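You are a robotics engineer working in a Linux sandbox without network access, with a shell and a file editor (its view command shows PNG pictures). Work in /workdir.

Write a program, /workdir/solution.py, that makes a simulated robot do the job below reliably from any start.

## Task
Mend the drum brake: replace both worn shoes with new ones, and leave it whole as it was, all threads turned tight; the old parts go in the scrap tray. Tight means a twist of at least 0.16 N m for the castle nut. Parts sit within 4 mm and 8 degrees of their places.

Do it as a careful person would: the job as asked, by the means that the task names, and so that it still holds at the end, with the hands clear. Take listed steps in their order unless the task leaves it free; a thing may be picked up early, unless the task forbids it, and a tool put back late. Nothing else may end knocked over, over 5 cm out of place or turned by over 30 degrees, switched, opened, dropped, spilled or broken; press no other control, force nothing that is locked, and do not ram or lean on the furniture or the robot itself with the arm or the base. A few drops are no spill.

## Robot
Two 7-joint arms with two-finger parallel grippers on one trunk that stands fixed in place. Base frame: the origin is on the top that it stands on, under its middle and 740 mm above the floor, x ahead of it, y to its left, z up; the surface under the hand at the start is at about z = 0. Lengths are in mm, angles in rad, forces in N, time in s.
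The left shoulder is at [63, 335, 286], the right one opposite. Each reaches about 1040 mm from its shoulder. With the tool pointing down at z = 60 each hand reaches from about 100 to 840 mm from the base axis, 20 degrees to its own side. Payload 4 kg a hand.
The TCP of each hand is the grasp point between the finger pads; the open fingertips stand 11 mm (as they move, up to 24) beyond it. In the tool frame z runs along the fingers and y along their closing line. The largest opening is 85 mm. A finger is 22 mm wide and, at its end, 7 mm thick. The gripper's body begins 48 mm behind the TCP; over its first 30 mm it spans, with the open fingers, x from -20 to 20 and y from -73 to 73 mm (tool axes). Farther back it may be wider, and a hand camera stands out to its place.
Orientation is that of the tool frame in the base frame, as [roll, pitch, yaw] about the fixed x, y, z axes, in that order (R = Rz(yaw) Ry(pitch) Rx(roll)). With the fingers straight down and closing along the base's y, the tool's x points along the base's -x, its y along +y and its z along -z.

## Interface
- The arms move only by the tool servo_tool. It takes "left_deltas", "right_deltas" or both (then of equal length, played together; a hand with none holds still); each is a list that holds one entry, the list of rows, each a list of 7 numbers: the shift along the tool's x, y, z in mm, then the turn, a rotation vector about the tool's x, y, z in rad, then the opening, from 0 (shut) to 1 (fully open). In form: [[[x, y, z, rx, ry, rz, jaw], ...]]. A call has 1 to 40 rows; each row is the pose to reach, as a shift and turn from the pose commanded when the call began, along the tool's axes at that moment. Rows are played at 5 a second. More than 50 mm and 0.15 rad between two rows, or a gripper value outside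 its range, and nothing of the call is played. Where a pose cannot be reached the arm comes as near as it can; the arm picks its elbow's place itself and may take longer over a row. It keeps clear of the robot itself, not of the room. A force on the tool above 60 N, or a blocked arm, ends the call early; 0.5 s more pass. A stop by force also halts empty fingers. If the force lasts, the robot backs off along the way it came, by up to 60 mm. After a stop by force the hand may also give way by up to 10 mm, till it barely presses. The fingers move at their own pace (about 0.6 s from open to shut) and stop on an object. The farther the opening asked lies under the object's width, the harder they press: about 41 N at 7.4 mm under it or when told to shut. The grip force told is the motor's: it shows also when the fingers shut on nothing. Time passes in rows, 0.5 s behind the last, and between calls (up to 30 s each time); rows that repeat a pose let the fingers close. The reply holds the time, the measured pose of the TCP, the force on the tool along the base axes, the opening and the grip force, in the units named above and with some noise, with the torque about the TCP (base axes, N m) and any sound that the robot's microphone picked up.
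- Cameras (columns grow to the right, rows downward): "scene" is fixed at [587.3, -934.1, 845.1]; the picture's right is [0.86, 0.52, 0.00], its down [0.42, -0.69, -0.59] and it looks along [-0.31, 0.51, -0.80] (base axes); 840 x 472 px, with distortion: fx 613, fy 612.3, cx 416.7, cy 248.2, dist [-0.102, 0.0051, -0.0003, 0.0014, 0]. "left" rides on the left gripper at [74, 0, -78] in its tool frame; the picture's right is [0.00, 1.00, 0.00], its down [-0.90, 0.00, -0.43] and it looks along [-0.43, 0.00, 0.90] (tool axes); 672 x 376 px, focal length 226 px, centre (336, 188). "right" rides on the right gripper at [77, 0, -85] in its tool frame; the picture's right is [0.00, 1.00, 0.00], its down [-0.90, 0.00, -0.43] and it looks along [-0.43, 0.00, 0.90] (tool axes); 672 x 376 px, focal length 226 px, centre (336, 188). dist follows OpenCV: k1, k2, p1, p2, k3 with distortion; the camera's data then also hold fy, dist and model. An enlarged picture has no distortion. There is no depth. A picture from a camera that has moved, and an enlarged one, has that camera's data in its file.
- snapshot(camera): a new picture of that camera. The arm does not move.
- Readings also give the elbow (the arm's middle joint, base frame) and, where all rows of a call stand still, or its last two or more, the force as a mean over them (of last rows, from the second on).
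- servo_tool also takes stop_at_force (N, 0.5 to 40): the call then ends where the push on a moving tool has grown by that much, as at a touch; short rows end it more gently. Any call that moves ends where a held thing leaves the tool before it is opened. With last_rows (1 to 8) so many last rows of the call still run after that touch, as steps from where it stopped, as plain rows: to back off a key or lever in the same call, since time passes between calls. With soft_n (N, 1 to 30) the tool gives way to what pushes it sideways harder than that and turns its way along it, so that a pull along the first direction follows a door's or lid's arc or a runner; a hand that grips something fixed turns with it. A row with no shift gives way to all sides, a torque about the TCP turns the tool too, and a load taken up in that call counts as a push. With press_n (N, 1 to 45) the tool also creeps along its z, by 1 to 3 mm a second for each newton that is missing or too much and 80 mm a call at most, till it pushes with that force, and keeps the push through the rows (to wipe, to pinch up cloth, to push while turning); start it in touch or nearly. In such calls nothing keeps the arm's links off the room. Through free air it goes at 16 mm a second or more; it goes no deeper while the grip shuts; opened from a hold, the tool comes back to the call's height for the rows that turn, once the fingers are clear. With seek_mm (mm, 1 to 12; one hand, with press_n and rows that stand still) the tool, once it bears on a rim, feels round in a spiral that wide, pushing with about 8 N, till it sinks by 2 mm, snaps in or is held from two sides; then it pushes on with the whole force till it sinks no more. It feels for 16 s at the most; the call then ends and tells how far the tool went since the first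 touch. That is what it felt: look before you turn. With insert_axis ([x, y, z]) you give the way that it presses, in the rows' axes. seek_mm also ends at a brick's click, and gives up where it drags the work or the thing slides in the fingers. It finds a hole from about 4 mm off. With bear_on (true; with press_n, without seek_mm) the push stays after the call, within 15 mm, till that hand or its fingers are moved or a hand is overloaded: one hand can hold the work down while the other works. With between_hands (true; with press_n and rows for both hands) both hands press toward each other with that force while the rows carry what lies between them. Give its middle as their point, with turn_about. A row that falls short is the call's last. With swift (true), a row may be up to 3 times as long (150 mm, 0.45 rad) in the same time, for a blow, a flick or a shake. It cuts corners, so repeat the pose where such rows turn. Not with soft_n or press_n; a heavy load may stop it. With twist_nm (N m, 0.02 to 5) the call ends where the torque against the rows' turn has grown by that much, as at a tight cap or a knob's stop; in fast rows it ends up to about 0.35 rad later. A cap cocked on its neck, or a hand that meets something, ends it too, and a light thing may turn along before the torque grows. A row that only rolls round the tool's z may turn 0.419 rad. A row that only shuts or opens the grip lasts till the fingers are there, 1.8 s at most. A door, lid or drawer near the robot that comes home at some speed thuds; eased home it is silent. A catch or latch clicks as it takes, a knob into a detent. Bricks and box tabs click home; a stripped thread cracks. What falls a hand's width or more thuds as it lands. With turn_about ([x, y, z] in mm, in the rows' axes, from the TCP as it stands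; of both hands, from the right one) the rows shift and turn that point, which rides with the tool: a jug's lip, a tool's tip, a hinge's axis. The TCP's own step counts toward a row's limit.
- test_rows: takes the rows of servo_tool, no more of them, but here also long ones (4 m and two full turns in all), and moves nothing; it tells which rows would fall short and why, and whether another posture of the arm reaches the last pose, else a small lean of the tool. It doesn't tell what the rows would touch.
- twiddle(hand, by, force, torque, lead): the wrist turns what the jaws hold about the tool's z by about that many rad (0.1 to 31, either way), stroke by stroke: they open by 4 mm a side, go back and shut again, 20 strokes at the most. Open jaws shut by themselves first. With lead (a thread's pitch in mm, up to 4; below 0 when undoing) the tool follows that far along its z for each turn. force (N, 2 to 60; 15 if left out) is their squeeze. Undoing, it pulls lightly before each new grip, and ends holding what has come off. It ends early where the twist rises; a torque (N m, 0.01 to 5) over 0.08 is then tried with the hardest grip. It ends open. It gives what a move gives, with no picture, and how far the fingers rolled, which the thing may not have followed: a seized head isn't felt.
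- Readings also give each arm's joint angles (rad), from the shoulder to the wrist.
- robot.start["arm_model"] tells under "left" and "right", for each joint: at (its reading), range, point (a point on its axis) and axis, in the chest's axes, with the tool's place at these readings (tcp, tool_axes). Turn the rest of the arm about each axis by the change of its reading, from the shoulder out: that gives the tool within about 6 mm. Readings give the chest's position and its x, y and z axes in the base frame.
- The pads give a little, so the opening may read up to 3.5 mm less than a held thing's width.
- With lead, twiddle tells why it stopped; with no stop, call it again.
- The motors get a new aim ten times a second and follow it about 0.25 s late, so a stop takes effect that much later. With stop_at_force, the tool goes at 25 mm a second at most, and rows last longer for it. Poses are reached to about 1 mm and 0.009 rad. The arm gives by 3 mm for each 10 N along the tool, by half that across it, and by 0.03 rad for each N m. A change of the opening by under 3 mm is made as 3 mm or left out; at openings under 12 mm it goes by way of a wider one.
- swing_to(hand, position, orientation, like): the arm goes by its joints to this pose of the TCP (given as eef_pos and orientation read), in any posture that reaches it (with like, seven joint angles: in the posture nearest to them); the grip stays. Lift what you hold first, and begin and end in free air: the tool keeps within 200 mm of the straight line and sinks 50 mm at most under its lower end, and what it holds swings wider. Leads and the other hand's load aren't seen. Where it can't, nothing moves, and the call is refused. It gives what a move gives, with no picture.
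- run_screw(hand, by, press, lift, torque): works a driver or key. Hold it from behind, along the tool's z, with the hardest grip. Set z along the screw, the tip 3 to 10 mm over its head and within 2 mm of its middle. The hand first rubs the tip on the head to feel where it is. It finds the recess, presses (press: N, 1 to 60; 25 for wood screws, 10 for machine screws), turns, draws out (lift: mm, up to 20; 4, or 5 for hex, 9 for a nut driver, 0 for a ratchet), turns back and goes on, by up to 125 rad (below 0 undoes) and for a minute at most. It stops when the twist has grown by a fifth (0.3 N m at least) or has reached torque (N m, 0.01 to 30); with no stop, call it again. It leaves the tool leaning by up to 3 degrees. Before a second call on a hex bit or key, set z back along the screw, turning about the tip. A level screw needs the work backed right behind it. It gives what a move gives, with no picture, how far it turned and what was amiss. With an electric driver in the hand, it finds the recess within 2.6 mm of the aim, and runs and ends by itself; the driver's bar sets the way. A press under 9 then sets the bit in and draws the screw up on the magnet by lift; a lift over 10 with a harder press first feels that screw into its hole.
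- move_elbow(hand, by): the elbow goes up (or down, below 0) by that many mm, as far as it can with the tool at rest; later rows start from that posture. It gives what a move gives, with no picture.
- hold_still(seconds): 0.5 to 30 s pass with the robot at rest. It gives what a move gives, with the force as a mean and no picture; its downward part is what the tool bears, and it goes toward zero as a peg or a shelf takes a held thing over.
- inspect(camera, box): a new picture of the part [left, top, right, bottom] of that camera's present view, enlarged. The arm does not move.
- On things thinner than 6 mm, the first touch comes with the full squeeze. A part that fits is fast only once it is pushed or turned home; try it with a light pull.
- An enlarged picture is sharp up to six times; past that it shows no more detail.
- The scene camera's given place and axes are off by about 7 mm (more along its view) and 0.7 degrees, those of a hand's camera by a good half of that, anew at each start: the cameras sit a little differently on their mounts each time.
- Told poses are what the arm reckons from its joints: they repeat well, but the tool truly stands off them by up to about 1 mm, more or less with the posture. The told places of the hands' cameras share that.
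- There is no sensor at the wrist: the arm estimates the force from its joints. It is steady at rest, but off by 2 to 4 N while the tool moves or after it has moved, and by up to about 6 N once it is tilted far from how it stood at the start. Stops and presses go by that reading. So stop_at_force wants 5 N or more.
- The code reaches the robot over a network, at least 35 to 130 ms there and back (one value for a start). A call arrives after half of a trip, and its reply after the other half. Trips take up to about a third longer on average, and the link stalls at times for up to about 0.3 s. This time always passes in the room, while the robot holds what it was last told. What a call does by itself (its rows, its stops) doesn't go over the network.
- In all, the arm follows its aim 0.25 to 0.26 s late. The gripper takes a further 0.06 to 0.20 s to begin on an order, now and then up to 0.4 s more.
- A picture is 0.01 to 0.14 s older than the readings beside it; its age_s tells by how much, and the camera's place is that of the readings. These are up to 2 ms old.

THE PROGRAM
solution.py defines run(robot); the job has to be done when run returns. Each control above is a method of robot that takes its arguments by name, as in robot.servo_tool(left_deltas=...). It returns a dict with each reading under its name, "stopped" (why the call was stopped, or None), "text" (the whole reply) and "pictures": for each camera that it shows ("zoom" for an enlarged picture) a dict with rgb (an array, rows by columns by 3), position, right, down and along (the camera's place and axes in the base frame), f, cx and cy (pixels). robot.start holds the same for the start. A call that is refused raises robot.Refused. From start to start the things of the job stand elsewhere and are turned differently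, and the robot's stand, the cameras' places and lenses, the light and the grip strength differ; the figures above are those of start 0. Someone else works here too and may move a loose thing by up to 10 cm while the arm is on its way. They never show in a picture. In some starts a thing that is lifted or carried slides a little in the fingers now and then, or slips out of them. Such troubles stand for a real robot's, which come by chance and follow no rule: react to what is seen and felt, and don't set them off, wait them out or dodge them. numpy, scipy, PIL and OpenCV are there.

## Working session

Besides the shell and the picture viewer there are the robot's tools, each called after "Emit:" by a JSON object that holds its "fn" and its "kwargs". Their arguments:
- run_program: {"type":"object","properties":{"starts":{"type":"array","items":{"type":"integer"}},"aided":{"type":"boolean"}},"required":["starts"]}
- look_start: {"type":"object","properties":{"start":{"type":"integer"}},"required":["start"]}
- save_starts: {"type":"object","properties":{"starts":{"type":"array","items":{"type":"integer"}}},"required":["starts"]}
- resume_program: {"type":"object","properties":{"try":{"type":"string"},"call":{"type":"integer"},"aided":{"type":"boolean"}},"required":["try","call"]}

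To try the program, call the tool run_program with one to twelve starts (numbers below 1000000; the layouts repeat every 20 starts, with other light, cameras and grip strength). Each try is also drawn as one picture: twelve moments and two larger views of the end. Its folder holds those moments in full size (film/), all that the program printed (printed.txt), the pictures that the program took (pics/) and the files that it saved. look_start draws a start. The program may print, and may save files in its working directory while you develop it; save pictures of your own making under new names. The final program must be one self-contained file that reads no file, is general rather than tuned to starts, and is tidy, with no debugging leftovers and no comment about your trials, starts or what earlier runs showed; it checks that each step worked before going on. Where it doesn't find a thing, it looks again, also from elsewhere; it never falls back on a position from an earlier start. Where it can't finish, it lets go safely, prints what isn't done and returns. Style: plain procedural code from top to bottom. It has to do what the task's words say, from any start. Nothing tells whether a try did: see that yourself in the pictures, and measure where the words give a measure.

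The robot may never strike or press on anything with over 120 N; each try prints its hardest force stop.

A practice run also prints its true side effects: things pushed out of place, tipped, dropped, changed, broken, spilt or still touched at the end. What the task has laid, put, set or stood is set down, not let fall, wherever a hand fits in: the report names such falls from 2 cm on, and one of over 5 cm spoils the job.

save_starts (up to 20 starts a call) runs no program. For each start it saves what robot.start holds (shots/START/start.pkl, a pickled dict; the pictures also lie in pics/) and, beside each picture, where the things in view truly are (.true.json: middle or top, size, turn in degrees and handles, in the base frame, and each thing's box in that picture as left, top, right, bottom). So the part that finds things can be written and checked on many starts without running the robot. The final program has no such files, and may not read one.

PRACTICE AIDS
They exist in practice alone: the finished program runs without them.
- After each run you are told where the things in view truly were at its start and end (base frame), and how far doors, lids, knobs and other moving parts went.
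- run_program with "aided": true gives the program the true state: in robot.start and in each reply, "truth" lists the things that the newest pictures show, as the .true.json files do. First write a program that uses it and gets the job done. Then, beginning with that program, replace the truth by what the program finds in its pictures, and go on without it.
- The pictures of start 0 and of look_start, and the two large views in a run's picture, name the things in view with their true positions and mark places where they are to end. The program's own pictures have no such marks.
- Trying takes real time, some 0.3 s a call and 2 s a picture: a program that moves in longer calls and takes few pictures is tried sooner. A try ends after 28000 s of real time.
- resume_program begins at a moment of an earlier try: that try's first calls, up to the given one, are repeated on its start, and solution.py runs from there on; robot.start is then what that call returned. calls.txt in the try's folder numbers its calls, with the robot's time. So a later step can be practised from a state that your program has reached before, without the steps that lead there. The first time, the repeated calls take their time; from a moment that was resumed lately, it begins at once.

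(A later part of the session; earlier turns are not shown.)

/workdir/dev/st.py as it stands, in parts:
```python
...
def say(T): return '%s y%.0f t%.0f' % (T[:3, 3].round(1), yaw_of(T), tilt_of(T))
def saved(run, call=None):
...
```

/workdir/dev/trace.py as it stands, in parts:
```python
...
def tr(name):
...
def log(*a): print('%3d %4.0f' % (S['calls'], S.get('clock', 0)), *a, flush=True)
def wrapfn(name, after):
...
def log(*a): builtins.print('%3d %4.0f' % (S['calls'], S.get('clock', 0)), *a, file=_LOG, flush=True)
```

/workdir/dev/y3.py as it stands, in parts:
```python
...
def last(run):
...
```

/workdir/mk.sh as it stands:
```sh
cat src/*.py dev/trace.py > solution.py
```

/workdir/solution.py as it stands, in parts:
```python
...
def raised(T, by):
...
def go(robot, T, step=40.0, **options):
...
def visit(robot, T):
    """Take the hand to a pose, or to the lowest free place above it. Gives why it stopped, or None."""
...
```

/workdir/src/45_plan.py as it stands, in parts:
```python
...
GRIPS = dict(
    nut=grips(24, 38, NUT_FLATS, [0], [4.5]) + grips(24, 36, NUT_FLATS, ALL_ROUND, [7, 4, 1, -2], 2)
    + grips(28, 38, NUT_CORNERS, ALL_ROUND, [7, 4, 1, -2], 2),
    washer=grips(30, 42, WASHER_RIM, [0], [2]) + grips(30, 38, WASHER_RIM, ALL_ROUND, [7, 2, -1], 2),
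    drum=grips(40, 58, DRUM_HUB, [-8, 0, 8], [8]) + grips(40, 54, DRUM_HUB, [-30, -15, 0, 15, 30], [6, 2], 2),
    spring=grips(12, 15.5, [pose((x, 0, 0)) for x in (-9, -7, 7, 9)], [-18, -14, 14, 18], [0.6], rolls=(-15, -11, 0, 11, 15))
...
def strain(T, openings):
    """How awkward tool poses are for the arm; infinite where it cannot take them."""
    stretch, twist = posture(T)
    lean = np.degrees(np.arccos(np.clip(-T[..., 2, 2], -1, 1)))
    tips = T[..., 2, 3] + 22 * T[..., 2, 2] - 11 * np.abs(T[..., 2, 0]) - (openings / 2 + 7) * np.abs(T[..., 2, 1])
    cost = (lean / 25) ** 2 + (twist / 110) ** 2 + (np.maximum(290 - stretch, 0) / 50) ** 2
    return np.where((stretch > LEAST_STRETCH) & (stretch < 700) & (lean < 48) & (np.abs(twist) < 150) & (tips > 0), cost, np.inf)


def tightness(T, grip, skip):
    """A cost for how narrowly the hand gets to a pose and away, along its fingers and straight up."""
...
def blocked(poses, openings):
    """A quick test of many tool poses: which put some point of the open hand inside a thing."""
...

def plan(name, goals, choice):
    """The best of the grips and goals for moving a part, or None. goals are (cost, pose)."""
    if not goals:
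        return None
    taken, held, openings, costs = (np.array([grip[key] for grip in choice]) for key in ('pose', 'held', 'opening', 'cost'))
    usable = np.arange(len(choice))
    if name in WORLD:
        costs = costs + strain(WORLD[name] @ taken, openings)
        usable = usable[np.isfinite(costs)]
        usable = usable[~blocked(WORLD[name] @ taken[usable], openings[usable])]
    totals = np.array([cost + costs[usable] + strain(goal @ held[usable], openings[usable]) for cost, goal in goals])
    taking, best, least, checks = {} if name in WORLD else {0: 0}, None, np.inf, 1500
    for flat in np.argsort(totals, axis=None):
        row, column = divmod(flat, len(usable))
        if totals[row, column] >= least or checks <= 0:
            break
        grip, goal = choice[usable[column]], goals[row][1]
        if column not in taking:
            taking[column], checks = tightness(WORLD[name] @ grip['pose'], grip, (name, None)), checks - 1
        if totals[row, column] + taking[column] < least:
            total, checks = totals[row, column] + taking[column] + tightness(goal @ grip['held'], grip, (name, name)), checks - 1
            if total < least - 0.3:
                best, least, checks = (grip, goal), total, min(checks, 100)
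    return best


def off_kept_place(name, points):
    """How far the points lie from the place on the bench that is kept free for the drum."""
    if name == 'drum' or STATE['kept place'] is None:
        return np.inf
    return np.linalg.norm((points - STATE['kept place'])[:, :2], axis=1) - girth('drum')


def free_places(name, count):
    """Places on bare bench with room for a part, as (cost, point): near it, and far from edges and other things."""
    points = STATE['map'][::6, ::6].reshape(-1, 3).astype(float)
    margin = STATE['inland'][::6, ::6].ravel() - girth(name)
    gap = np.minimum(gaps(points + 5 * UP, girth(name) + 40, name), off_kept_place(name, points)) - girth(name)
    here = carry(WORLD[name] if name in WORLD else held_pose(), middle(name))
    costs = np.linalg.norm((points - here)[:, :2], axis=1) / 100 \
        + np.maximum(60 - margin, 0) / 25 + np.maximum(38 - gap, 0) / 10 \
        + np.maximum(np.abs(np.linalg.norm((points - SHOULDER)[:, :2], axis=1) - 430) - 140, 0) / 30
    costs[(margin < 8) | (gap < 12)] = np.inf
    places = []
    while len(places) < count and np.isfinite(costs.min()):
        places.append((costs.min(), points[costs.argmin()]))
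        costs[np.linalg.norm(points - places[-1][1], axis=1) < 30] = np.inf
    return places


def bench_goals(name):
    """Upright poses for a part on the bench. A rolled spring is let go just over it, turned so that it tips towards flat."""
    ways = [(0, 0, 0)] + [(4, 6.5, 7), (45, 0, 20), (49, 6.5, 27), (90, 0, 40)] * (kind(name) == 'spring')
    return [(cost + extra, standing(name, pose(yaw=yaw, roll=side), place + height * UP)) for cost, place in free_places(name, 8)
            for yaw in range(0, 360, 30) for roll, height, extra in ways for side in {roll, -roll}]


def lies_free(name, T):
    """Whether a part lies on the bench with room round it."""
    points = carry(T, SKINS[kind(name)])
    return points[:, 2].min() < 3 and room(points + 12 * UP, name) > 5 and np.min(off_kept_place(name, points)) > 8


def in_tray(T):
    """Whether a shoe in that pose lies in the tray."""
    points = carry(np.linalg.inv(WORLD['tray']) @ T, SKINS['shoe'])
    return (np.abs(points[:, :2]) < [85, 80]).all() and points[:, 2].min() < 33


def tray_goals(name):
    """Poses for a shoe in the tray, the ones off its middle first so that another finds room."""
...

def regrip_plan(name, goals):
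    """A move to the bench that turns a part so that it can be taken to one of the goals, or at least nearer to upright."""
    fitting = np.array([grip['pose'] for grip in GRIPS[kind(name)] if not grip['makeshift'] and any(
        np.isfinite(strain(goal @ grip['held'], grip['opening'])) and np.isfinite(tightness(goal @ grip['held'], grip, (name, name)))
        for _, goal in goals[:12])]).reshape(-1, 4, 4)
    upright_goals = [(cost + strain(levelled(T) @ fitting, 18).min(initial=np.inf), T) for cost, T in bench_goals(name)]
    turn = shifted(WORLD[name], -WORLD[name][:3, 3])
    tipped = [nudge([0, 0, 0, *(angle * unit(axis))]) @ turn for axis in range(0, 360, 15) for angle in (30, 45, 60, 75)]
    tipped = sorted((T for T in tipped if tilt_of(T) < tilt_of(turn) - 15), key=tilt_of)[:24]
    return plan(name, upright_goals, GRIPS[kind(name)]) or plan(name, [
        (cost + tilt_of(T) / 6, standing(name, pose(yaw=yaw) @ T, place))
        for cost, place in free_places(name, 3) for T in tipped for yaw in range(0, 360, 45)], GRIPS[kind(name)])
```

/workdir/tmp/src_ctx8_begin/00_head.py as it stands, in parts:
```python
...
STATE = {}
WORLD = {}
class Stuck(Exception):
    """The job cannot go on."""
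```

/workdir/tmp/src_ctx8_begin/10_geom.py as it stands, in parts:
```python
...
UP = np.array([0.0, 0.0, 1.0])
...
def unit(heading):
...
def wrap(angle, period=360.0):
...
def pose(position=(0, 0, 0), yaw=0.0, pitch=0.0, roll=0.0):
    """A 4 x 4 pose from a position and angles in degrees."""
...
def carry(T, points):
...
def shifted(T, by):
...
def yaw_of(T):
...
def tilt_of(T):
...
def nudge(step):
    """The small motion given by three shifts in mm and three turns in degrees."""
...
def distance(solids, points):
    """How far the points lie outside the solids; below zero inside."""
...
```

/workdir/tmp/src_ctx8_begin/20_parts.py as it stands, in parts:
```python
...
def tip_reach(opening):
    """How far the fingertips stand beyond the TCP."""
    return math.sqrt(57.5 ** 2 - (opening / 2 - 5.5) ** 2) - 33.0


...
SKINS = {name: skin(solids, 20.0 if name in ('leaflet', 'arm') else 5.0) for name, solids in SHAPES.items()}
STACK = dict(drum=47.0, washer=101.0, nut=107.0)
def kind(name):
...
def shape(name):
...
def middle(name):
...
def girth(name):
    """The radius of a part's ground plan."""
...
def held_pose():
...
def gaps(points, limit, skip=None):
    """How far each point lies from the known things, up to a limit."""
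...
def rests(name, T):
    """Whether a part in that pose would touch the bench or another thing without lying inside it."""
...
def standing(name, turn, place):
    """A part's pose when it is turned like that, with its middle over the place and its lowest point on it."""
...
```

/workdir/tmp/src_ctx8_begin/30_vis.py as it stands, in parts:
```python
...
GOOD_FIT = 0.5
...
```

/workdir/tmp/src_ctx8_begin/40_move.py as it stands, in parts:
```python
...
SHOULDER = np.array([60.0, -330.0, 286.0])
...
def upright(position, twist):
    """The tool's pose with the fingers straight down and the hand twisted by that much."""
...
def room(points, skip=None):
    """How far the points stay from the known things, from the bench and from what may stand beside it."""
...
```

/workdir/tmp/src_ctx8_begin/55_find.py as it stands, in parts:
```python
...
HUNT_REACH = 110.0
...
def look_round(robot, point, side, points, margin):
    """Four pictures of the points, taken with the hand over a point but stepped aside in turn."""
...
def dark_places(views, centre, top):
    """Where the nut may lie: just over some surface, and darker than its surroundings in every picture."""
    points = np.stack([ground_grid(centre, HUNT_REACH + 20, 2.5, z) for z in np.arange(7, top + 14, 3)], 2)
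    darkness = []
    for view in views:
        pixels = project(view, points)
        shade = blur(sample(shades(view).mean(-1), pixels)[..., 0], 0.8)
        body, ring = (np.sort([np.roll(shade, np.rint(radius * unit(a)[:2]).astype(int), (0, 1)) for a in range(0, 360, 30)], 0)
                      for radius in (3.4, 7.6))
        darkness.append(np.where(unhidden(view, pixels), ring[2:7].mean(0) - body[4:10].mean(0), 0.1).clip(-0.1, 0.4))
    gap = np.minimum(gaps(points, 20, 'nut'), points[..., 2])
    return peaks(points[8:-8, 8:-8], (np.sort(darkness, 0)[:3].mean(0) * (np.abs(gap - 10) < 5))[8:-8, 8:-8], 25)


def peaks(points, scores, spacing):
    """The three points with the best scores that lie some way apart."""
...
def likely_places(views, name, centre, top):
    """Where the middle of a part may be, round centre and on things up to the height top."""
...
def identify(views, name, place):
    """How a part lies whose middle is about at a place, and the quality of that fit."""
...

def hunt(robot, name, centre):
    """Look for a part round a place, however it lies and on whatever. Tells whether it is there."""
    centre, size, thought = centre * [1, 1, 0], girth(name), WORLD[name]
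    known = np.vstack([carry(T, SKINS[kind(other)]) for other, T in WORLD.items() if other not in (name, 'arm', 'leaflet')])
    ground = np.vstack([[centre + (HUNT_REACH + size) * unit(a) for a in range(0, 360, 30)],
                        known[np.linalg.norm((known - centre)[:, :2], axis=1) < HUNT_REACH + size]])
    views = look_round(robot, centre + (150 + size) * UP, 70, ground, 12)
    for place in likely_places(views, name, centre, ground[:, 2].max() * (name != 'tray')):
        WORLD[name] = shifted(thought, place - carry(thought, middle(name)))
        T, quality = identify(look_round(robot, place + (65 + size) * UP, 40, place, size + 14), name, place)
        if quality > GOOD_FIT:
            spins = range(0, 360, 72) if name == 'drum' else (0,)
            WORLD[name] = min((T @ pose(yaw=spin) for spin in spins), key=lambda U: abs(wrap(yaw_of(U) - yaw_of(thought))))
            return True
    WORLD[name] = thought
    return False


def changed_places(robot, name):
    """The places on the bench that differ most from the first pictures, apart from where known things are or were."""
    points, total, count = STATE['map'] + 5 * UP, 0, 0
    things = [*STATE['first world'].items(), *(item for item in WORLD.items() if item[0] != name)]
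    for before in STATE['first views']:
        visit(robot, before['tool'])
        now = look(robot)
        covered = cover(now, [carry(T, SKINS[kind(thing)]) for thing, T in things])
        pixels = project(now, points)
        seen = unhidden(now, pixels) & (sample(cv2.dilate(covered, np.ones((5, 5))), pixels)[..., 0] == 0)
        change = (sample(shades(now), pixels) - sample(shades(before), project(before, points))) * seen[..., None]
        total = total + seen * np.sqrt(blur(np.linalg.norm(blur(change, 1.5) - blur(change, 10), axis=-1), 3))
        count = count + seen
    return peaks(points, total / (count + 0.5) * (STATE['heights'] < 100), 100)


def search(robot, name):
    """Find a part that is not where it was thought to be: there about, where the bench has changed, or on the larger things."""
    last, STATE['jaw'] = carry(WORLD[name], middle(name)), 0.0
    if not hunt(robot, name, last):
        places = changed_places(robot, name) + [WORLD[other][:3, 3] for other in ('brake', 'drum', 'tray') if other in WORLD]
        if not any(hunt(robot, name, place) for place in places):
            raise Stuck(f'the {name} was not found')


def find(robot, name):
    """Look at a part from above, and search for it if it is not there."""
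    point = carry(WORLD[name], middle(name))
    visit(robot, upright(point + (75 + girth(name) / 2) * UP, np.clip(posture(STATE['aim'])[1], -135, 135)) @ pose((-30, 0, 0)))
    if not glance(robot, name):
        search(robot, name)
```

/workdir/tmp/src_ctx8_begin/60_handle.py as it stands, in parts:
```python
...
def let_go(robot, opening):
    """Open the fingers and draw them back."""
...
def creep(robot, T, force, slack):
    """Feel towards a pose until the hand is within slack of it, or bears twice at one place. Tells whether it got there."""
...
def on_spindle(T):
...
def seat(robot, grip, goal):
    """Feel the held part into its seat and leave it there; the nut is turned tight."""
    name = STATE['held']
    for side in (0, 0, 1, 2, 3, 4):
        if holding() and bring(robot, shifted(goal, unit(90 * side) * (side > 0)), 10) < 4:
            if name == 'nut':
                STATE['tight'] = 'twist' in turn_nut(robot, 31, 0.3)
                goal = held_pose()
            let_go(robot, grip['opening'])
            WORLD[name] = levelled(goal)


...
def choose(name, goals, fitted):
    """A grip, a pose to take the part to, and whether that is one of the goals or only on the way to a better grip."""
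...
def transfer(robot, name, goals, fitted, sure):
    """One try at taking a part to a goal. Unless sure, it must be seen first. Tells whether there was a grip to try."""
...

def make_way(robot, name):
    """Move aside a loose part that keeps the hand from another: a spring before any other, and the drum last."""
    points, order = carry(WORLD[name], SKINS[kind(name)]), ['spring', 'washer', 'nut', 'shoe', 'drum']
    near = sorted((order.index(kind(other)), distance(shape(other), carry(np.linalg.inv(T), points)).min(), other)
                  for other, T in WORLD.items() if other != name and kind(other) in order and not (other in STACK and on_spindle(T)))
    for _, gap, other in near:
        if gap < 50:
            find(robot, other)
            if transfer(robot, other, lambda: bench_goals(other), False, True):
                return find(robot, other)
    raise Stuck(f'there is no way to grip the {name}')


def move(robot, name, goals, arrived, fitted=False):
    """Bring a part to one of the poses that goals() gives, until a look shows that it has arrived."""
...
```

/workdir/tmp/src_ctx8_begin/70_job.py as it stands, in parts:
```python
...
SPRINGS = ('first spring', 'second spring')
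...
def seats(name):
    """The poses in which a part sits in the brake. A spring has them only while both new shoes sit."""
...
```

View /workdir/tmp/a.png

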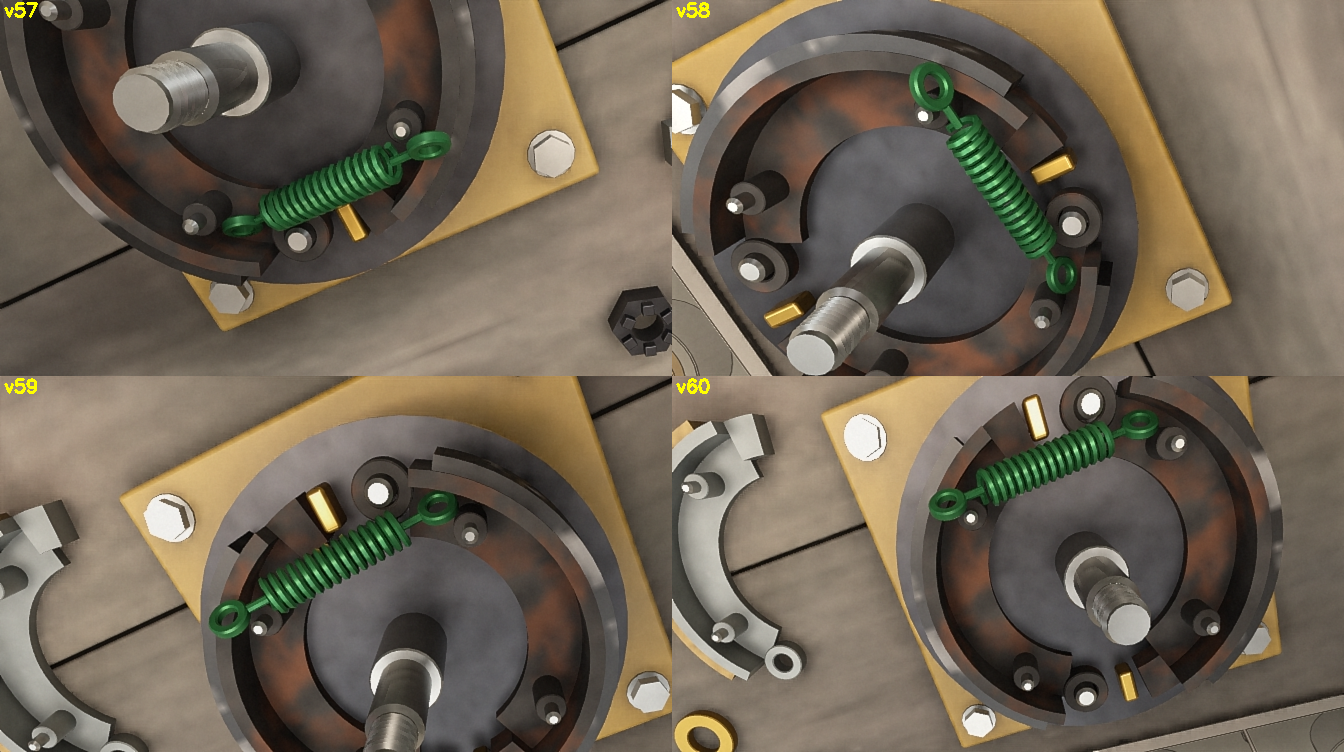

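```bash
cd /workdir; cat > dev/ed.py <<'EOF'
def sub(f, a, b):
    f='/workdir/src/'+f; s=open(f).read(); assert s.count(a)==1, (f, a[:60], s.count(a)); open(f,'w').write(s.replace(a,b))
def swap(f, start, end, b):
    f='/workdir/src/'+f; s=open(f).read(); i=s.index(start); j=s.index(end,i+1) if end else len(s); open(f,'w').write(s[:i]+b+s[j:])
EOF
cat > dev/p1.py <<'EOF'
from ed import *
sub('20_parts.py','return math.sqrt(57.5 ** 2','return np.sqrt(57.5 ** 2')
sub('45_plan.py','T[..., 2, 3] + 22 * T[..., 2, 2] -','T[..., 2, 3] + (tip_reach(openings) - 2) * T[..., 2, 2] -')
swap('45_plan.py','def free_places','def in_tray','''def free_places(name, count):
    """Places on bare bench with room for a part, as (cost, point): near it, and far from edges and other things."""
    points = STATE['map'][::6, ::6].reshape(-1, 3).astype(float)
    margin = STATE['inland'][::6, ::6].ravel() - girth(name)
    gap = np.minimum(gaps(points + 5 * UP, girth(name) + 40, name), off_kept_place(name, points)) - girth(name)
    here = carry(WORLD[name] if name in WORLD else held_pose(), middle(name))
    costs = np.linalg.norm((points - here)[:, :2], axis=1) / 100 \\
        + np.maximum(60 - margin, 0) / 25 + np.maximum(38 - gap, 0) / 10 \\
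        + np.maximum(np.abs(np.linalg.norm((points - SHOULDER)[:, :2], axis=1) - 430) - 140, 0) / 30
    lack = np.maximum(8 - margin, 12 - gap).clip(0)
    costs += np.where(lack > girth(name) - np.ptp(SKINS[kind(name)], axis=0)[:2].min() / 2, np.inf, lack / 4)
    places = []
    while len(places) < count and np.isfinite(costs.min()):
        places.append((costs.min(), points[costs.argmin()]))
        costs[np.linalg.norm(points - places[-1][1], axis=1) < 30] = np.inf
    return places


def lies_free(name, T, spare=0.0):
    """Whether a part lies on the bench with room round it."""
    points = carry(T, SKINS[kind(name)])
    return points[:, 2].min() < 3 and min(room(points + 12 * UP, name), np.min(off_kept_place(name, points)) - 3) > 5 + spare


def bench_goals(name):
    """Upright poses for a part on the bench. A rolled spring is let go just over it, turned so that it tips towards flat."""
    ways = [(0, 0, 0)] + [(4, 6.5, 7), (45, 0, 20), (49, 6.5, 27), (90, 0, 40)] * (kind(name) == 'spring')
    return [(cost + extra, standing(name, pose(yaw=yaw, roll=side), place + height * UP))
            for cost, place in free_places(name, 8) for yaw in range(0, 360, 30) if lies_free(name, standing(name, pose(yaw=yaw), place), 3)
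            for roll, height, extra in ways for side in {roll, -roll}]


''')
swap('45_plan.py','def regrip_plan',None,'''def allows(name, T, grip, key):
    """Whether the hand can be at a part in that pose, with the grip as it is taken ('pose') or as it is then 'held'."""
    return np.isfinite(strain(T @ grip[key], grip['opening'])) and np.isfinite(tightness(T @ grip[key], grip, (name, name)))


def regrip_plan(name, goals):
    """A move to the bench after which a part can be taken to one of the goals, or at least lies nearer to upright."""
    fitting = [grip for grip in GRIPS[kind(name)] if not grip['makeshift'] and any(allows(name, T, grip, 'held') for _, T in goals[:14])]
    places, turn = bench_goals(name), shifted(WORLD[name], -WORLD[name][:3, 3])
    handy = [(cost, T) for cost, T in places if tilt_of(T) > 1 or any(allows(name, T, grip, 'pose') for grip in fitting)]
    tipped = [nudge([0, 0, 0, *(angle * unit(axis))]) @ turn for axis in range(0, 360, 15) for angle in (30, 45, 60, 75)]
    tipped = sorted((T for T in tipped if tilt_of(T) < tilt_of(turn) - 15), key=tilt_of)[:24]
    return plan(name, handy, GRIPS[kind(name)]) or plan(name, [
        (cost + tilt_of(T) / 6, standing(name, pose(yaw=yaw) @ T, place))
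        for cost, place in free_places(name, 3) for T in tipped for yaw in range(0, 360, 45)], GRIPS[kind(name)])


''')
# finding
sub('55_find.py','''    gap = np.minimum(gaps(points, 20, 'nut'), points[..., 2])
    return peaks(points[8:-8, 8:-8], (np.sort(darkness, 0)[:3].mean(0) * (np.abs(gap - 10) < 5))[8:-8, 8:-8], 25)''',
'''    gap = np.minimum(gaps(points, 20, 'nut'), points[..., 2])
    borne = (np.abs(gap - 10) < 5) & (np.gradient(gap, 3, axis=2) > 0.7)
    return peaks(points[8:-8, 8:-8], (np.sort(darkness, 0)[:3].mean(0) * borne)[8:-8, 8:-8], 25)''')
swap('55_find.py','def hunt','def changed_places','''def examine(robot, name, place):
    """Look closely from four sides whether a part lies at a place, in whatever way, and if so note its pose."""
    size, thought = girth(name), WORLD[name]
    WORLD[name] = shifted(thought, place - carry(thought, middle(name)))
    T, quality = identify(look_round(robot, place + (65 + size) * UP, 40, place, size + 14), name, place)
    alike = [T @ pose(yaw=spin) for spin in range(0, 360, 72 if name == 'drum' else 360)]
    WORLD[name] = min(alike, key=lambda U: abs(wrap(yaw_of(U) - yaw_of(thought)))) if quality > GOOD_FIT else thought
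    return quality > GOOD_FIT


def hunt(robot, name, centre):
    """Look for a part round a place, however it lies and on whatever. Tells whether it is there."""
    centre, size = centre * [1, 1, 0], girth(name)
    known = np.vstack([carry(T, SKINS[kind(other)]) for other, T in WORLD.items() if other not in (name, 'arm', 'leaflet')])
    ground = np.vstack([[centre + (HUNT_REACH + size) * unit(a) for a in range(0, 360, 30)],
                        known[np.linalg.norm((known - centre)[:, :2], axis=1) < HUNT_REACH + size]])
    views = look_round(robot, centre + (150 + size) * UP, 70, ground, 12)
    return any(examine(robot, name, place) for place in likely_places(views, name, centre, ground[:, 2].max() * (name != 'tray')))


''')
swap('55_find.py','def search','def find','''def search(robot, name):
    """Find a part that does not lie as it was thought to: just there, there about, where the bench has changed, or on the larger things."""
    last, STATE['jaw'] = carry(WORLD[name], middle(name)), 0.0
    if (rests(name, WORLD[name]) and examine(robot, name, last)) or hunt(robot, name, last):
        return
    if name == 'nut' and examine(robot, name, carry(WORLD['brake'], 122 * UP)):
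        return
    places = changed_places(robot, name) + [WORLD[other][:3, 3] for other in ('brake', 'drum', 'tray') if other in WORLD]
    if not any(hunt(robot, name, place) for place in places):
        raise Stuck(f'the {name} was not found')


''')
sub('60_handle.py','''                goal = held_pose()
''','''                goal = pose(STATE['homes']['nut'][:3, 3], yaw_of(held_pose()))
''')
swap('60_handle.py','def make_way','def move','''def in_the_way(name):
    """The fewest loose parts without which the hand could grip a part: light ones rather than heavy, and a shoe only with its springs."""
    def gap(a, b):
        return distance(shape(b), carry(np.linalg.inv(WORLD[b]) @ WORLD[a], SKINS[kind(a)])).min()

    near = [other for part in ('spring', 'washer', 'nut', 'shoe', 'drum') for other, T in WORLD.items()
            if other != name and kind(other) == part and gap(name, other) < 70 and not (other in STACK and on_spindle(T))]
    for chosen in [*itertools.combinations(near, 1), *itertools.combinations(near, 2), near]:
        removed = {other: WORLD.pop(other) for other in chosen}
        free = takeable(name, GRIPS[kind(name)])
        WORLD.update(removed)
        if free:
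            return [spring for spring in SPRINGS if spring in WORLD and spring != name and spring not in chosen
                    and any(kind(other) == 'shoe' and gap(spring, other) < 3 for other in chosen)] + list(chosen)
    return []


def make_way(robot, name):
    """Move aside a loose part that keeps the hand from another."""
    for other in in_the_way(name):
        find(robot, other)
        if transfer(robot, other, lambda: tray_goals(other) if 'worn' in other else bench_goals(other), False, True):
            return find(robot, other)
    raise Stuck(f'there is no way to grip the {name}')


''')
swap('45_plan.py','def plan','def off_kept_place','''def likely_grips(name, choice):
    """Those of the grips that the arm can take on a part and that pass the quick test, with their costs."""
    poses, openings = WORLD[name] @ np.array([grip['pose'] for grip in choice]), np.array([grip['opening'] for grip in choice])
    costs = strain(poses, openings)
    usable = np.flatnonzero(np.isfinite(costs))
    usable = usable[~blocked(poses[usable], openings[usable])]
    return [choice[k] for k in usable], costs[usable]


def takeable(name, choice):
    return any(np.isfinite(tightness(WORLD[name] @ grip['pose'], grip, (name, None))) for grip in likely_grips(name, choice)[0])


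def plan(name, goals, choice):
    """The best of the grips and goals for moving a part, or None. goals are (cost, pose). A held part has but one grip."""
    choice, costs = likely_grips(name, choice) if name in WORLD else (choice, 0)
    if not goals or not choice:
        return None
    held, openings, extra = (np.array([grip[key] for grip in choice]) for key in ('held', 'opening', 'cost'))
    totals = np.array([cost + costs + extra + strain(goal @ held, openings) for cost, goal in goals])
    taking, best, least, checks = {} if name in WORLD else {0: 0}, None, np.inf, 1500
    for flat in np.argsort(totals, axis=None):
        row, column = divmod(flat, len(choice))
        if totals[row, column] >= least or checks <= 0:
            break
        grip, goal = choice[column], goals[row][1]
        if column not in taking:
            taking[column], checks = tightness(WORLD[name] @ grip['pose'], grip, (name, None)), checks - 1
        if totals[row, column] + taking[column] < least:
            total, checks = totals[row, column] + taking[column] + tightness(goal @ grip['held'], grip, (name, name)), checks - 1
            if total < least - 0.3:
                best, least, checks = (grip, goal), total, min(checks, 100)
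    return best


''')
EOF
python3 dev/p1.py; python3 dev/y3.py | grep -v "^   "; python3 dev/y4.py | head -9
cat > dev/y5.py <<'EOF'
from y3 import *
for run,name in (('028_start121','first spring'),('028_start139','second spring')):
    last(run); t0=time.time(); print(in_the_way(name), time.time()-t0)
print(len(bench_goals('first worn shoe')), free_places('first worn shoe',3))
saved('028_start138',547); name='second spring'; t0=time.time()
g,goal,d=choose(name,[(tilt_of(T)/5,T) for T in seats(name)],True); print(say(goal),d,time.time()-t0)
WORLD[name]=goal; g,goal,d=choose(name,[(tilt_of(T)/5,T) for T in seats(name)],True); print(say(goal),d,time.time()-t0)
EOF
python3 dev/y5.py
```

```text
028_start121 189
1.0s
028_start124 103
1.1s
12 [ 0.15  0.17 -0.97] [ 572.9 -480.2   12.3] y-30 t4 5.117039471765217 [('leaflet', np.float64(0.5), [-11.0, -15.0, 24.0]), ('second spring', np.float64(2.2), [4.0, 8.0, 21.0])]
028_start139 61
2.0s
028_start121 in brake [ 38.  -90.1   6.3] y-170 t91
  w 12 tip [29. -2. -0.] z [-0.29 -0.2  -0.94] [('brake', 0.9, [-1.0, -15.0, 24.0])] inf
  w 12 tip [29. -2. -0.] z [-0.29 -0.2  -0.94] [('brake', 0.9, [1.0, 15.0, 24.0])] inf
  w 12 tip [29. -2. -0.] z [-0.19 -0.27 -0.94] [('brake', 0.3, [11.0, -13.0, 24.0])] inf
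  w 12 tip [29. -2. -0.] z [-0.19 -0.27 -0.94] [('brake', 0.3, [-11.0, 13.0, 24.0])] inf
  w 78 tip [0. 1. 7.] z [-0.28 -0.4  -0.87] [('brake', -0.2, [-4.0, 42.0, 11.0])] inf
  w 78 tip [-0.  1.  7.] z [-0.28 -0.4  -0.87] [('brake', -0.2, [4.0, -42.0, 11.0])] inf
  w 78 tip [-0. -2.  1.] z [-0.15 -0.2  -0.97] [('brake', -0.9, [-4.0, -42.0, 11.0])] inf
  w 78 tip [-0. -1.  7.] z [-0.15 -0.2  -0.97] [('brake', -0.5, [4.0, -42.0, 11.0])] inf
[] 1.4150216579437256
['first worn shoe'] 1.3075716495513916
53 [(np.float64(10.016988460649127), array([ 166.00741577, -480.59707642,    0.        ])), (np.float64(10.70723558233982), array([ 130.00741577, -456.59707642,    0.        ])), (np.float64(13.397113842089272), array([ 238.00741577, -264.59707642,    0.        ]))]
[ 321.7 -204.3    5.8] y180 t0 False 20.166500091552734
[ 319.2 -375.    66. ] y136 t12 True 22.023144006729126
```

```bash
cd /workdir; cat > dev/p2.py <<'EOF'
from ed import *
sub('60_handle.py','''def make_way(robot, name):
    """Move aside a loose part that keeps the hand from another."""
''','''def drag_plan(name):
    """A tool pose with the shut fingers on a part, and a level shift that slides the part to where it can be gripped."""
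    T, fingers = WORLD[name], dict(width=0, opening=0)
    points = carry(T, SKINS[kind(name)])
    touches = [upright(top, twist) @ pose(pitch=lean) @ pose((0, 0, -tip_reach(0)))
               for top in points[points[:, 2] > points[:, 2].max() - 0.6] for twist in range(-135, 136, 45) for lean in (0, -15, 15)]
    touches = sorted((U for U in touches if np.isfinite(strain(U, 0)) and np.isfinite(tightness(U, fingers, (name, name)))),
                     key=lambda U: strain(U, 0) + np.linalg.norm((U[:3, 3] - points.mean(0))[:2]) / 10)
    shifts = [30 * unit(heading) for heading in range(0, 360, 30)]
    for shift in sorted(shifts, key=lambda shift: -gaps(points + shift, 30, name).mean()):
        way_free = min(room(points + share * shift + 2 * UP, name) for share in (0.25, 0.5, 0.75, 1)) > 0.5
        touch = next((U for U in touches if np.isfinite(tightness(shifted(U, shift), fingers, (name, name)))), None)
        if way_free and touch is not None and rests(name, shifted(T, shift)):
            return touch, shift
    return None


def drag(robot, name, touch, shift):
    """Press lightly on a part and slide it along."""
    STATE['jaw'] = 0.0
    if not visit(robot, touch) and creep(robot, raised(touch, -2), 15, 3):
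        go(robot, shifted(STATE['aim'], shift), 3, stop_at_force=15)
        WORLD[name] = shifted(WORLD[name], (STATE['tool'] - touch)[:3, 3] * [1, 1, 0])
    let_go(robot, 0)


def make_way(robot, name):
    """Move aside a loose part that keeps the hand from another; from fixed things, drag that one away."""
''')
sub('60_handle.py','''            return find(robot, other)
    raise Stuck(f'there is no way to grip the {name}')''','''            return find(robot, other)
    choice = drag_plan(name)
    if not choice:
        raise Stuck(f'there is no way to grip the {name}')
    drag(robot, name, *choice)''')
sub('60_handle.py','slides the part to where it can be gripped','slides the part into the open')
EOF
python3 dev/p2.py; cat > dev/y6.py <<'EOF'
from y3 import *
for run,name in (('028_start121','first spring'),('028_start139','second spring'),('028_start124','second spring')):
    last(run); t0=time.time(); r=drag_plan(name); print(r and (say(r[0]),r[0][:3,2].round(2),r[1].round(0)), time.time()-t0)
    if r: WORLD[name]=shifted(WORLD[name],r[1]); print(takeable(name,GRIPS['spring']))
EOF
python3 dev/y6.py; cat >> dev/trace.py <<'EOF'
wrapfn('in_the_way', lambda r, name: log('  in the way of', name, r))
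wrapfn('drag', lambda r, robot, name, touch, shift: log('  DRAG', name, shift.round(0), say(WORLD[name]), STATE['force']))
wrapfn('examine', lambda r, robot, name, place: log('  examine', name, r, tr(name)))
EOF
sh mk.sh; python3 -c "
import ast;ast.parse(open('solution.py').read())"; python3 -m pyflakes solution.py 2>/dev/null | head
```

```text
('[ 403.6 -373.6   35.9] y-7 t180', array([-0.,  0., -1.]), array([30.,  0.,  0.])) 26.419044256210327
True
None 2.6543259620666504
('[ 407.6 -324.1   35.5] y-43 t165', array([-0.19,  0.18, -0.97]), array([ -0., -30.,   0.])) 4.975475788116455
True
```

Emit:
{"fn": "run_program", "kwargs": {"starts": [200,201,202,203,204,205,206,207,208,209,210,211]}}

```text
start 200: the program ran to its end; ended at 807 s after 252 calls; force stops 0; side effects: none; picture: runs/029_start200/film.png
truly, at the start (base frame, mm): new brake shoe middle [514.0, -534.0, 14.0], turned -74.0 degrees; new brake shoe middle [381.0, -604.0, 14.0], turned 57.0 degrees; brake drum middle [297.0, -396.0, 74.0], turned -45.0 degrees; thick brass washer middle [297.0, -396.0, 104.0], turned -45.0 degrees; castle nut middle [297.0, -396.0, 114.0], turned -45.0 degrees; scrap tray top [159.0, -138.0, 4.0], turned -45.0 degrees; leaflet middle [519.0, -146.0, 133.0], turned -41.0 degrees; cork friction disc middle [552.0, -771.0, 28.0], turned -36.0 degrees; cork friction disc middle [658.0, -665.0, 28.0], turned -22.0 degrees
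truly, at the end (base frame, mm): new brake shoe middle [514.0, -534.0, 14.0], turned -74.0 degrees; green return spring middle [347.0, -228.0, 6.0], turned 30.0 degrees; new brake shoe middle [381.0, -604.0, 14.0], turned 57.0 degrees; green return spring middle [251.0, -565.0, 6.0], turned -59.0 degrees; brake drum middle [513.0, -407.0, 27.0], turned -54.0 degrees; thick brass washer middle [393.0, -300.0, 3.0], turned -30.0 degrees; castle nut middle [394.0, -491.0, 8.0], turned 120.0 degrees; worn shoe middle [452.0, -526.0, 14.0], turned -174.0 degrees; worn shoe middle [194.0, -171.0, 18.0], turned 135.0 degrees; scrap tray top [159.0, -138.0, 4.0], turned -45.0 degrees; cork friction disc middle [658.0, -665.0, 28.0], turned -22.0 degrees; cork friction disc middle [552.0, -771.0, 28.0], turned -36.0 degrees; cork friction disc middle [757.0, -764.0, 28.0], turned -50.0 degrees; black spring plate middle [651.0, -870.0, 28.0], turned -37.0 degrees; leaflet middle [519.0, -146.0, 133.0], turned -41.0 degrees
Stopped: the tray was not found. Not done: lay the worn shoes in the scrap tray; fit the new shoes, the springs and the drum; put back the washer; turn the nut tight.

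start 201: the program ran to its end; ended at 1228 s after 339 calls; force stops 0; side effects: none; picture: runs/029_start201/film.png
truly, at the start (base frame, mm): new brake shoe middle [454.0, -645.0, 14.0], turned 134.0 degrees; new brake shoe middle [538.0, -549.0, 14.0], turned -129.0 degrees; brake drum middle [368.0, -467.0, 74.0], turned -45.0 degrees; thick brass washer middle [368.0, -467.0, 104.0], turned -45.0 degrees; castle nut middle [368.0, -467.0, 114.0], turned -45.0 degrees; scrap tray top [230.0, -209.0, 4.0], turned -45.0 degrees; leaflet middle [653.0, -310.0, 133.0], turned -60.0 degrees
truly, at the end (base frame, mm): new brake shoe middle [391.0, -489.0, 59.0], turned -45.0 degrees; new brake shoe middle [344.0, -443.0, 59.0], turned 135.0 degrees; brake drum middle [368.0, -466.0, 74.0], turned -45.0 degrees; thick brass washer middle [368.0, -466.0, 104.0], turned -44.0 degrees; castle nut middle [368.0, -467.0, 115.0], turned 133.0 degrees; worn shoe middle [199.0, -176.0, 18.0], turned -45.0 degrees; worn shoe middle [263.0, -241.0, 18.0], turned 136.0 degrees; scrap tray top [230.0, -209.0, 4.0], turned -45.0 degrees; leaflet middle [653.0, -310.0, 133.0], turned -60.0 degrees; scrap tray middle [230.0, -209.0, 18.0], turned -45.0 degrees
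The brake is mended.

start 202: the program ran to its end; ended at 1219 s after 342 calls; force stops 0; side effects: none; picture: runs/029_start202/film.png
truly, at the start (base frame, mm): new brake shoe middle [272.0, -531.0, 14.0], turned 80.0 degrees; new brake shoe middle [433.0, -507.0, 14.0], turned 26.0 degrees; brake drum middle [297.0, -396.0, 74.0], turned -45.0 degrees; thick brass washer middle [297.0, -396.0, 104.0], turned -45.0 degrees; castle nut middle [297.0, -396.0, 114.0], turned -45.0 degrees; scrap tray top [159.0, -138.0, 4.0], turned -45.0 degrees; leaflet middle [495.0, -94.0, 133.0], turned -48.0 degrees
truly, at the end (base frame, mm): new brake shoe middle [321.0, -419.0, 59.0], turned -45.0 degrees; new brake shoe middle [274.0, -373.0, 59.0], turned 135.0 degrees; brake drum middle [297.0, -396.0, 74.0], turned -45.0 degrees; thick brass washer middle [297.0, -396.0, 104.0], turned -45.0 degrees; castle nut middle [297.0, -396.0, 115.0], turned 133.0 degrees; worn shoe middle [128.0, -106.0, 18.0], turned -45.0 degrees; worn shoe middle [191.0, -170.0, 18.0], turned 135.0 degrees; scrap tray top [159.0, -138.0, 4.0], turned -45.0 degrees; leaflet middle [495.0, -94.0, 133.0], turned -48.0 degrees; scrap tray middle [159.0, -138.0, 18.0], turned -45.0 degrees
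The brake is mended.

start 203: the program ran to its end; ended at 774 s after 234 calls; force stops 0; side effects: none; picture: runs/029_start203/film.png
truly, at the start (base frame, mm): new brake shoe middle [454.0, -372.0, 14.0], turned 55.0 degrees; new brake shoe middle [339.0, -619.0, 14.0], turned 31.0 degrees; brake drum middle [297.0, -396.0, 74.0], turned -45.0 degrees; thick brass washer middle [297.0, -396.0, 104.0], turned -45.0 degrees; castle nut middle [297.0, -396.0, 114.0], turned -45.0 degrees; scrap tray top [159.0, -138.0, 4.0], turned -45.0 degrees; leaflet middle [585.0, -196.0, 133.0], turned -42.0 degrees
truly, at the end (base frame, mm): new brake shoe middle [454.0, -372.0, 14.0], turned 55.0 degrees; green return spring middle [322.0, -203.0, 6.0], turned 30.0 degrees; new brake shoe middle [339.0, -619.0, 14.0], turned 31.0 degrees; green return spring middle [576.0, -431.0, 6.0], turned 0.0 degrees; brake drum middle [442.0, -528.0, 27.0], turned -54.0 degrees; thick brass washer middle [250.0, -540.0, 3.0], turned -90.0 degrees; castle nut middle [381.0, -288.0, 8.0], turned 150.0 degrees; worn shoe middle [499.0, -671.0, 14.0], turned -95.0 degrees; worn shoe middle [194.0, -169.0, 18.0], turned 135.0 degrees; scrap tray top [159.0, -138.0, 4.0], turned -45.0 degrees; cork friction disc middle [552.0, -771.0, 28.0], turned -36.0 degrees; cork friction disc middle [658.0, -665.0, 28.0], turned -22.0 degrees; cork friction disc middle [757.0, -764.0, 28.0], turned -50.0 degrees
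Stopped: it found no way there; nothing moved. Not done: lay the worn shoes in the scrap tray; fit the new shoes, the springs and the drum; put back the washer; turn the nut tight.

start 204: the program ran to its end; ended at 681 s after 200 calls; force stops 0; side effects: none; picture: runs/029_start204/film.png
truly, at the start (base frame, mm): new brake shoe middle [354.0, -598.0, 14.0], turned 43.0 degrees; new brake shoe middle [525.0, -620.0, 14.0], turned -36.0 degrees; brake drum middle [297.0, -396.0, 74.0], turned -45.0 degrees; thick brass washer middle [297.0, -396.0, 104.0], turned -45.0 degrees; castle nut middle [297.0, -396.0, 114.0], turned -45.0 degrees; scrap tray top [159.0, -138.0, 4.0], turned -45.0 degrees; leaflet middle [519.0, -265.0, 133.0], turned -26.0 degrees
truly, at the end (base frame, mm): new brake shoe middle [354.0, -598.0, 14.0], turned 43.0 degrees; green return spring middle [429.0, -720.0, 6.0], turned -60.0 degrees; new brake shoe middle [525.0, -620.0, 14.0], turned -36.0 degrees; green return spring middle [611.0, -527.0, 6.0], turned -30.0 degrees; brake drum middle [441.0, -504.0, 27.0], turned -54.0 degrees; thick brass washer middle [563.0, -456.0, 3.0], turned -30.0 degrees; castle nut middle [250.0, -541.0, 8.0], turned 90.0 degrees; worn shoe middle [177.0, -493.0, 14.0], turned -150.0 degrees; worn shoe middle [193.0, -171.0, 18.0], turned 135.0 degrees; scrap tray top [159.0, -138.0, 4.0], turned -45.0 degrees; scrap tray middle [159.0, -138.0, 18.0], turned -45.0 degrees
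Stopped: it found no way there; nothing moved. Not done: lay the worn shoes in the scrap tray; fit the new shoes, the springs and the drum; put back the washer; turn the nut tight.

start 205: the program ran to its end; ended at 1080 s after 300 calls; force stops 0; side effects: none; picture: runs/029_start205/film.png
truly, at the start (base frame, mm): new brake shoe middle [422.0, -544.0, 14.0], turned 136.0 degrees; new brake shoe middle [642.0, -477.0, 14.0], turned 163.0 degrees; brake drum middle [297.0, -396.0, 74.0], turned -45.0 degrees; thick brass washer middle [297.0, -396.0, 104.0], turned -45.0 degrees; castle nut middle [297.0, -396.0, 114.0], turned -45.0 degrees; scrap tray top [159.0, -138.0, 4.0], turned -45.0 degrees; leaflet middle [520.0, -175.0, 133.0], turned -54.0 degrees; cork friction disc middle [552.0, -771.0, 28.0], turned -36.0 degrees; cork friction disc middle [658.0, -665.0, 28.0], turned -22.0 degrees
truly, at the end (base frame, mm): new brake shoe middle [274.0, -373.0, 59.0], turned 135.0 degrees; new brake shoe middle [321.0, -419.0, 59.0], turned -45.0 degrees; brake drum middle [297.0, -396.0, 74.0], turned -45.0 degrees; thick brass washer middle [297.0, -396.0, 104.0], turned -45.0 degrees; castle nut middle [297.0, -396.0, 115.0], turned 133.0 degrees; worn shoe middle [129.0, -105.0, 18.0], turned -45.0 degrees; worn shoe middle [192.0, -169.0, 18.0], turned 136.0 degrees; scrap tray top [159.0, -138.0, 4.0], turned -45.0 degrees; leaflet middle [520.0, -175.0, 133.0], turned -54.0 degrees; scrap tray middle [159.0, -138.0, 18.0], turned -45.0 degrees
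The brake is mended.

start 206: the program ran to its end; ended at 1538 s after 500 calls; force stops 0; side effects: none; picture: runs/029_start206/film.png
truly, at the start (base frame, mm): new brake shoe middle [284.0, -545.0, 14.0], turned 26.0 degrees; new brake shoe middle [456.0, -394.0, 14.0], turned -144.0 degrees; brake drum middle [262.0, -361.0, 74.0], turned -45.0 degrees; thick brass washer middle [262.0, -361.0, 104.0], turned -45.0 degrees; castle nut middle [262.0, -361.0, 114.0], turned -45.0 degrees; scrap tray top [124.0, -103.0, 4.0], turned -45.0 degrees; leaflet middle [553.0, -177.0, 133.0], turned -39.0 degrees; cork friction disc middle [516.0, -735.0, 28.0], turned -36.0 degrees; cork friction disc middle [622.0, -629.0, 28.0], turned -22.0 degrees
truly, at the end (base frame, mm): new brake shoe middle [286.0, -384.0, 59.0], turned -45.0 degrees; new brake shoe middle [239.0, -338.0, 59.0], turned 134.0 degrees; brake drum middle [261.0, -361.0, 74.0], turned -45.0 degrees; thick brass washer middle [261.0, -360.0, 104.0], turned -49.0 degrees; castle nut middle [262.0, -361.0, 115.0], turned -45.0 degrees; worn shoe middle [92.0, -70.0, 18.0], turned -45.0 degrees; worn shoe middle [158.0, -135.0, 18.0], turned 135.0 degrees; scrap tray top [124.0, -103.0, 4.0], turned -45.0 degrees; scrap tray middle [124.0, -103.0, 18.0], turned -45.0 degrees; leaflet middle [553.0, -177.0, 133.0], turned -39.0 degrees
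The brake is mended.

start 207: the program ran to its end; ended at 1032 s after 287 calls; force stops 0; side effects: none; picture: runs/029_start207/film.png
truly, at the start (base frame, mm): new brake shoe middle [498.0, -555.0, 14.0], turned 100.0 degrees; new brake shoe middle [514.0, -739.0, 14.0], turned -94.0 degrees; brake drum middle [368.0, -467.0, 74.0], turned -45.0 degrees; thick brass washer middle [368.0, -467.0, 104.0], turned -45.0 degrees; castle nut middle [368.0, -467.0, 114.0], turned -45.0 degrees; scrap tray top [230.0, -209.0, 4.0], turned -45.0 degrees; leaflet middle [496.0, -135.0, 133.0], turned -32.0 degrees
truly, at the end (base frame, mm): new brake shoe middle [392.0, -490.0, 59.0], turned -45.0 degrees; new brake shoe middle [344.0, -444.0, 59.0], turned 134.0 degrees; brake drum middle [368.0, -467.0, 74.0], turned -45.0 degrees; thick brass washer middle [368.0, -467.0, 104.0], turned -43.0 degrees; castle nut middle [368.0, -467.0, 115.0], turned 133.0 degrees; worn shoe middle [199.0, -177.0, 18.0], turned -45.0 degrees; worn shoe middle [263.0, -240.0, 18.0], turned 136.0 degrees; scrap tray top [230.0, -209.0, 4.0], turned -45.0 degrees; leaflet middle [496.0, -135.0, 133.0], turned -32.0 degrees; scrap tray middle [230.0, -209.0, 18.0], turned -45.0 degrees
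The brake is mended.

start 208: the program ran to its end; ended at 1035 s after 286 calls; force stops 0; side effects: none; picture: runs/029_start208/film.png
truly, at the start (base frame, mm): new brake shoe middle [472.0, -549.0, 14.0], turned -69.0 degrees; new brake shoe middle [311.0, -573.0, 14.0], turned 60.0 degrees; brake drum middle [332.0, -431.0, 74.0], turned -45.0 degrees; thick brass washer middle [332.0, -431.0, 104.0], turned -45.0 degrees; castle nut middle [332.0, -431.0, 114.0], turned -45.0 degrees; scrap tray top [194.0, -173.0, 4.0], turned -45.0 degrees; leaflet middle [554.0, -230.0, 133.0], turned -42.0 degrees
truly, at the end (base frame, mm): new brake shoe middle [310.0, -409.0, 59.0], turned 135.0 degrees; new brake shoe middle [357.0, -455.0, 59.0], turned -44.0 degrees; brake drum middle [333.0, -432.0, 74.0], turned -45.0 degrees; thick brass washer middle [333.0, -432.0, 104.0], turned -46.0 degrees; castle nut middle [332.0, -431.0, 115.0], turned 133.0 degrees; worn shoe middle [163.0, -142.0, 18.0], turned -45.0 degrees; worn shoe middle [228.0, -206.0, 18.0], turned 135.0 degrees; scrap tray top [194.0, -173.0, 4.0], turned -45.0 degrees; leaflet middle [554.0, -230.0, 133.0], turned -42.0 degrees; scrap tray middle [194.0, -173.0, 18.0], turned -45.0 degrees
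The brake is mended.

start 209: the program ran to its end; ended at 1075 s after 302 calls; force stops 0; side effects: none; picture: runs/029_start209/film.png
truly, at the start (base frame, mm): new brake shoe middle [300.0, -542.0, 14.0], turned -88.0 degrees; new brake shoe middle [399.0, -647.0, 14.0], turned 128.0 degrees; brake drum middle [297.0, -396.0, 74.0], turned -45.0 degrees; thick brass washer middle [297.0, -396.0, 104.0], turned -45.0 degrees; castle nut middle [297.0, -396.0, 114.0], turned -45.0 degrees; scrap tray top [159.0, -138.0, 4.0], turned -45.0 degrees; leaflet middle [429.0, -89.0, 133.0], turned -40.0 degrees
truly, at the end (base frame, mm): new brake shoe middle [275.0, -373.0, 59.0], turned 134.0 degrees; new brake shoe middle [321.0, -419.0, 59.0], turned -45.0 degrees; brake drum middle [297.0, -396.0, 74.0], turned -45.0 degrees; thick brass washer middle [298.0, -396.0, 104.0], turned -45.0 degrees; castle nut middle [297.0, -396.0, 115.0], turned 133.0 degrees; worn shoe middle [127.0, -106.0, 18.0], turned -45.0 degrees; worn shoe middle [193.0, -171.0, 18.0], turned 136.0 degrees; scrap tray top [159.0, -138.0, 4.0], turned -45.0 degrees; leaflet middle [429.0, -89.0, 133.0], turned -40.0 degrees; scrap tray middle [159.0, -138.0, 18.0], turned -45.0 degrees
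The brake is mended.

start 210: the program ran to its end; ended at 1052 s after 298 calls; force stops 0; side effects: none; picture: runs/029_start210/film.png
truly, at the start (base frame, mm): new brake shoe middle [496.0, -508.0, 14.0], turned -35.0 degrees; new brake shoe middle [329.0, -576.0, 14.0], turned 116.0 degrees; brake drum middle [297.0, -396.0, 74.0], turned -45.0 degrees; thick brass washer middle [297.0, -396.0, 104.0], turned -45.0 degrees; castle nut middle [297.0, -396.0, 114.0], turned -45.0 degrees; leaflet middle [507.0, -121.0, 133.0], turned -49.0 degrees; cork friction disc middle [552.0, -771.0, 28.0], turned -36.0 degrees; cork friction disc middle [658.0, -665.0, 28.0], turned -22.0 degrees
truly, at the end (base frame, mm): new brake shoe middle [274.0, -373.0, 59.0], turned 135.0 degrees; new brake shoe middle [321.0, -419.0, 59.0], turned -45.0 degrees; brake drum middle [297.0, -396.0, 74.0], turned -45.0 degrees; thick brass washer middle [297.0, -396.0, 104.0], turned -47.0 degrees; castle nut middle [297.0, -396.0, 115.0], turned 131.0 degrees; worn shoe middle [128.0, -106.0, 18.0], turned -45.0 degrees; worn shoe middle [194.0, -170.0, 18.0], turned 135.0 degrees; scrap tray top [159.0, -138.0, 4.0], turned -45.0 degrees; leaflet middle [507.0, -121.0, 133.0], turned -49.0 degrees; scrap tray middle [159.0, -138.0, 18.0], turned -45.0 degrees
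The brake is mended.

start 211: the program ran to its end; ended at 1418 s after 420 calls; force stops 0; side effects: none; picture: runs/029_start211/film.png
truly, at the start (base frame, mm): new brake shoe middle [375.0, -559.0, 14.0], turned 96.0 degrees; new brake shoe middle [411.0, -269.0, 14.0], turned -101.0 degrees; brake drum middle [262.0, -361.0, 74.0], turned -45.0 degrees; thick brass washer middle [262.0, -361.0, 104.0], turned -45.0 degrees; castle nut middle [262.0, -361.0, 114.0], turned -45.0 degrees; scrap tray top [124.0, -103.0, 4.0], turned -45.0 degrees; leaflet middle [535.0, -125.0, 133.0], turned -42.0 degrees; cork friction disc middle [622.0, -629.0, 28.0], turned -22.0 degrees; cork friction disc middle [516.0, -735.0, 28.0], turned -36.0 degrees
truly, at the end (base frame, mm): new brake shoe middle [286.0, -384.0, 59.0], turned -44.0 degrees; new brake shoe middle [239.0, -338.0, 59.0], turned 135.0 degrees; brake drum middle [262.0, -360.0, 74.0], turned -45.0 degrees; thick brass washer middle [262.0, -360.0, 104.0], turned -45.0 degrees; castle nut middle [262.0, -361.0, 115.0], turned 132.0 degrees; worn shoe middle [95.0, -71.0, 18.0], turned -46.0 degrees; worn shoe middle [157.0, -134.0, 18.0], turned 135.0 degrees; scrap tray top [124.0, -103.0, 4.0], turned -45.0 degrees; scrap tray middle [124.0, -103.0, 18.0], turned -45.0 degrees; leaflet middle [536.0, -125.0, 133.0], turned -42.0 degrees
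The brake is mended.
```

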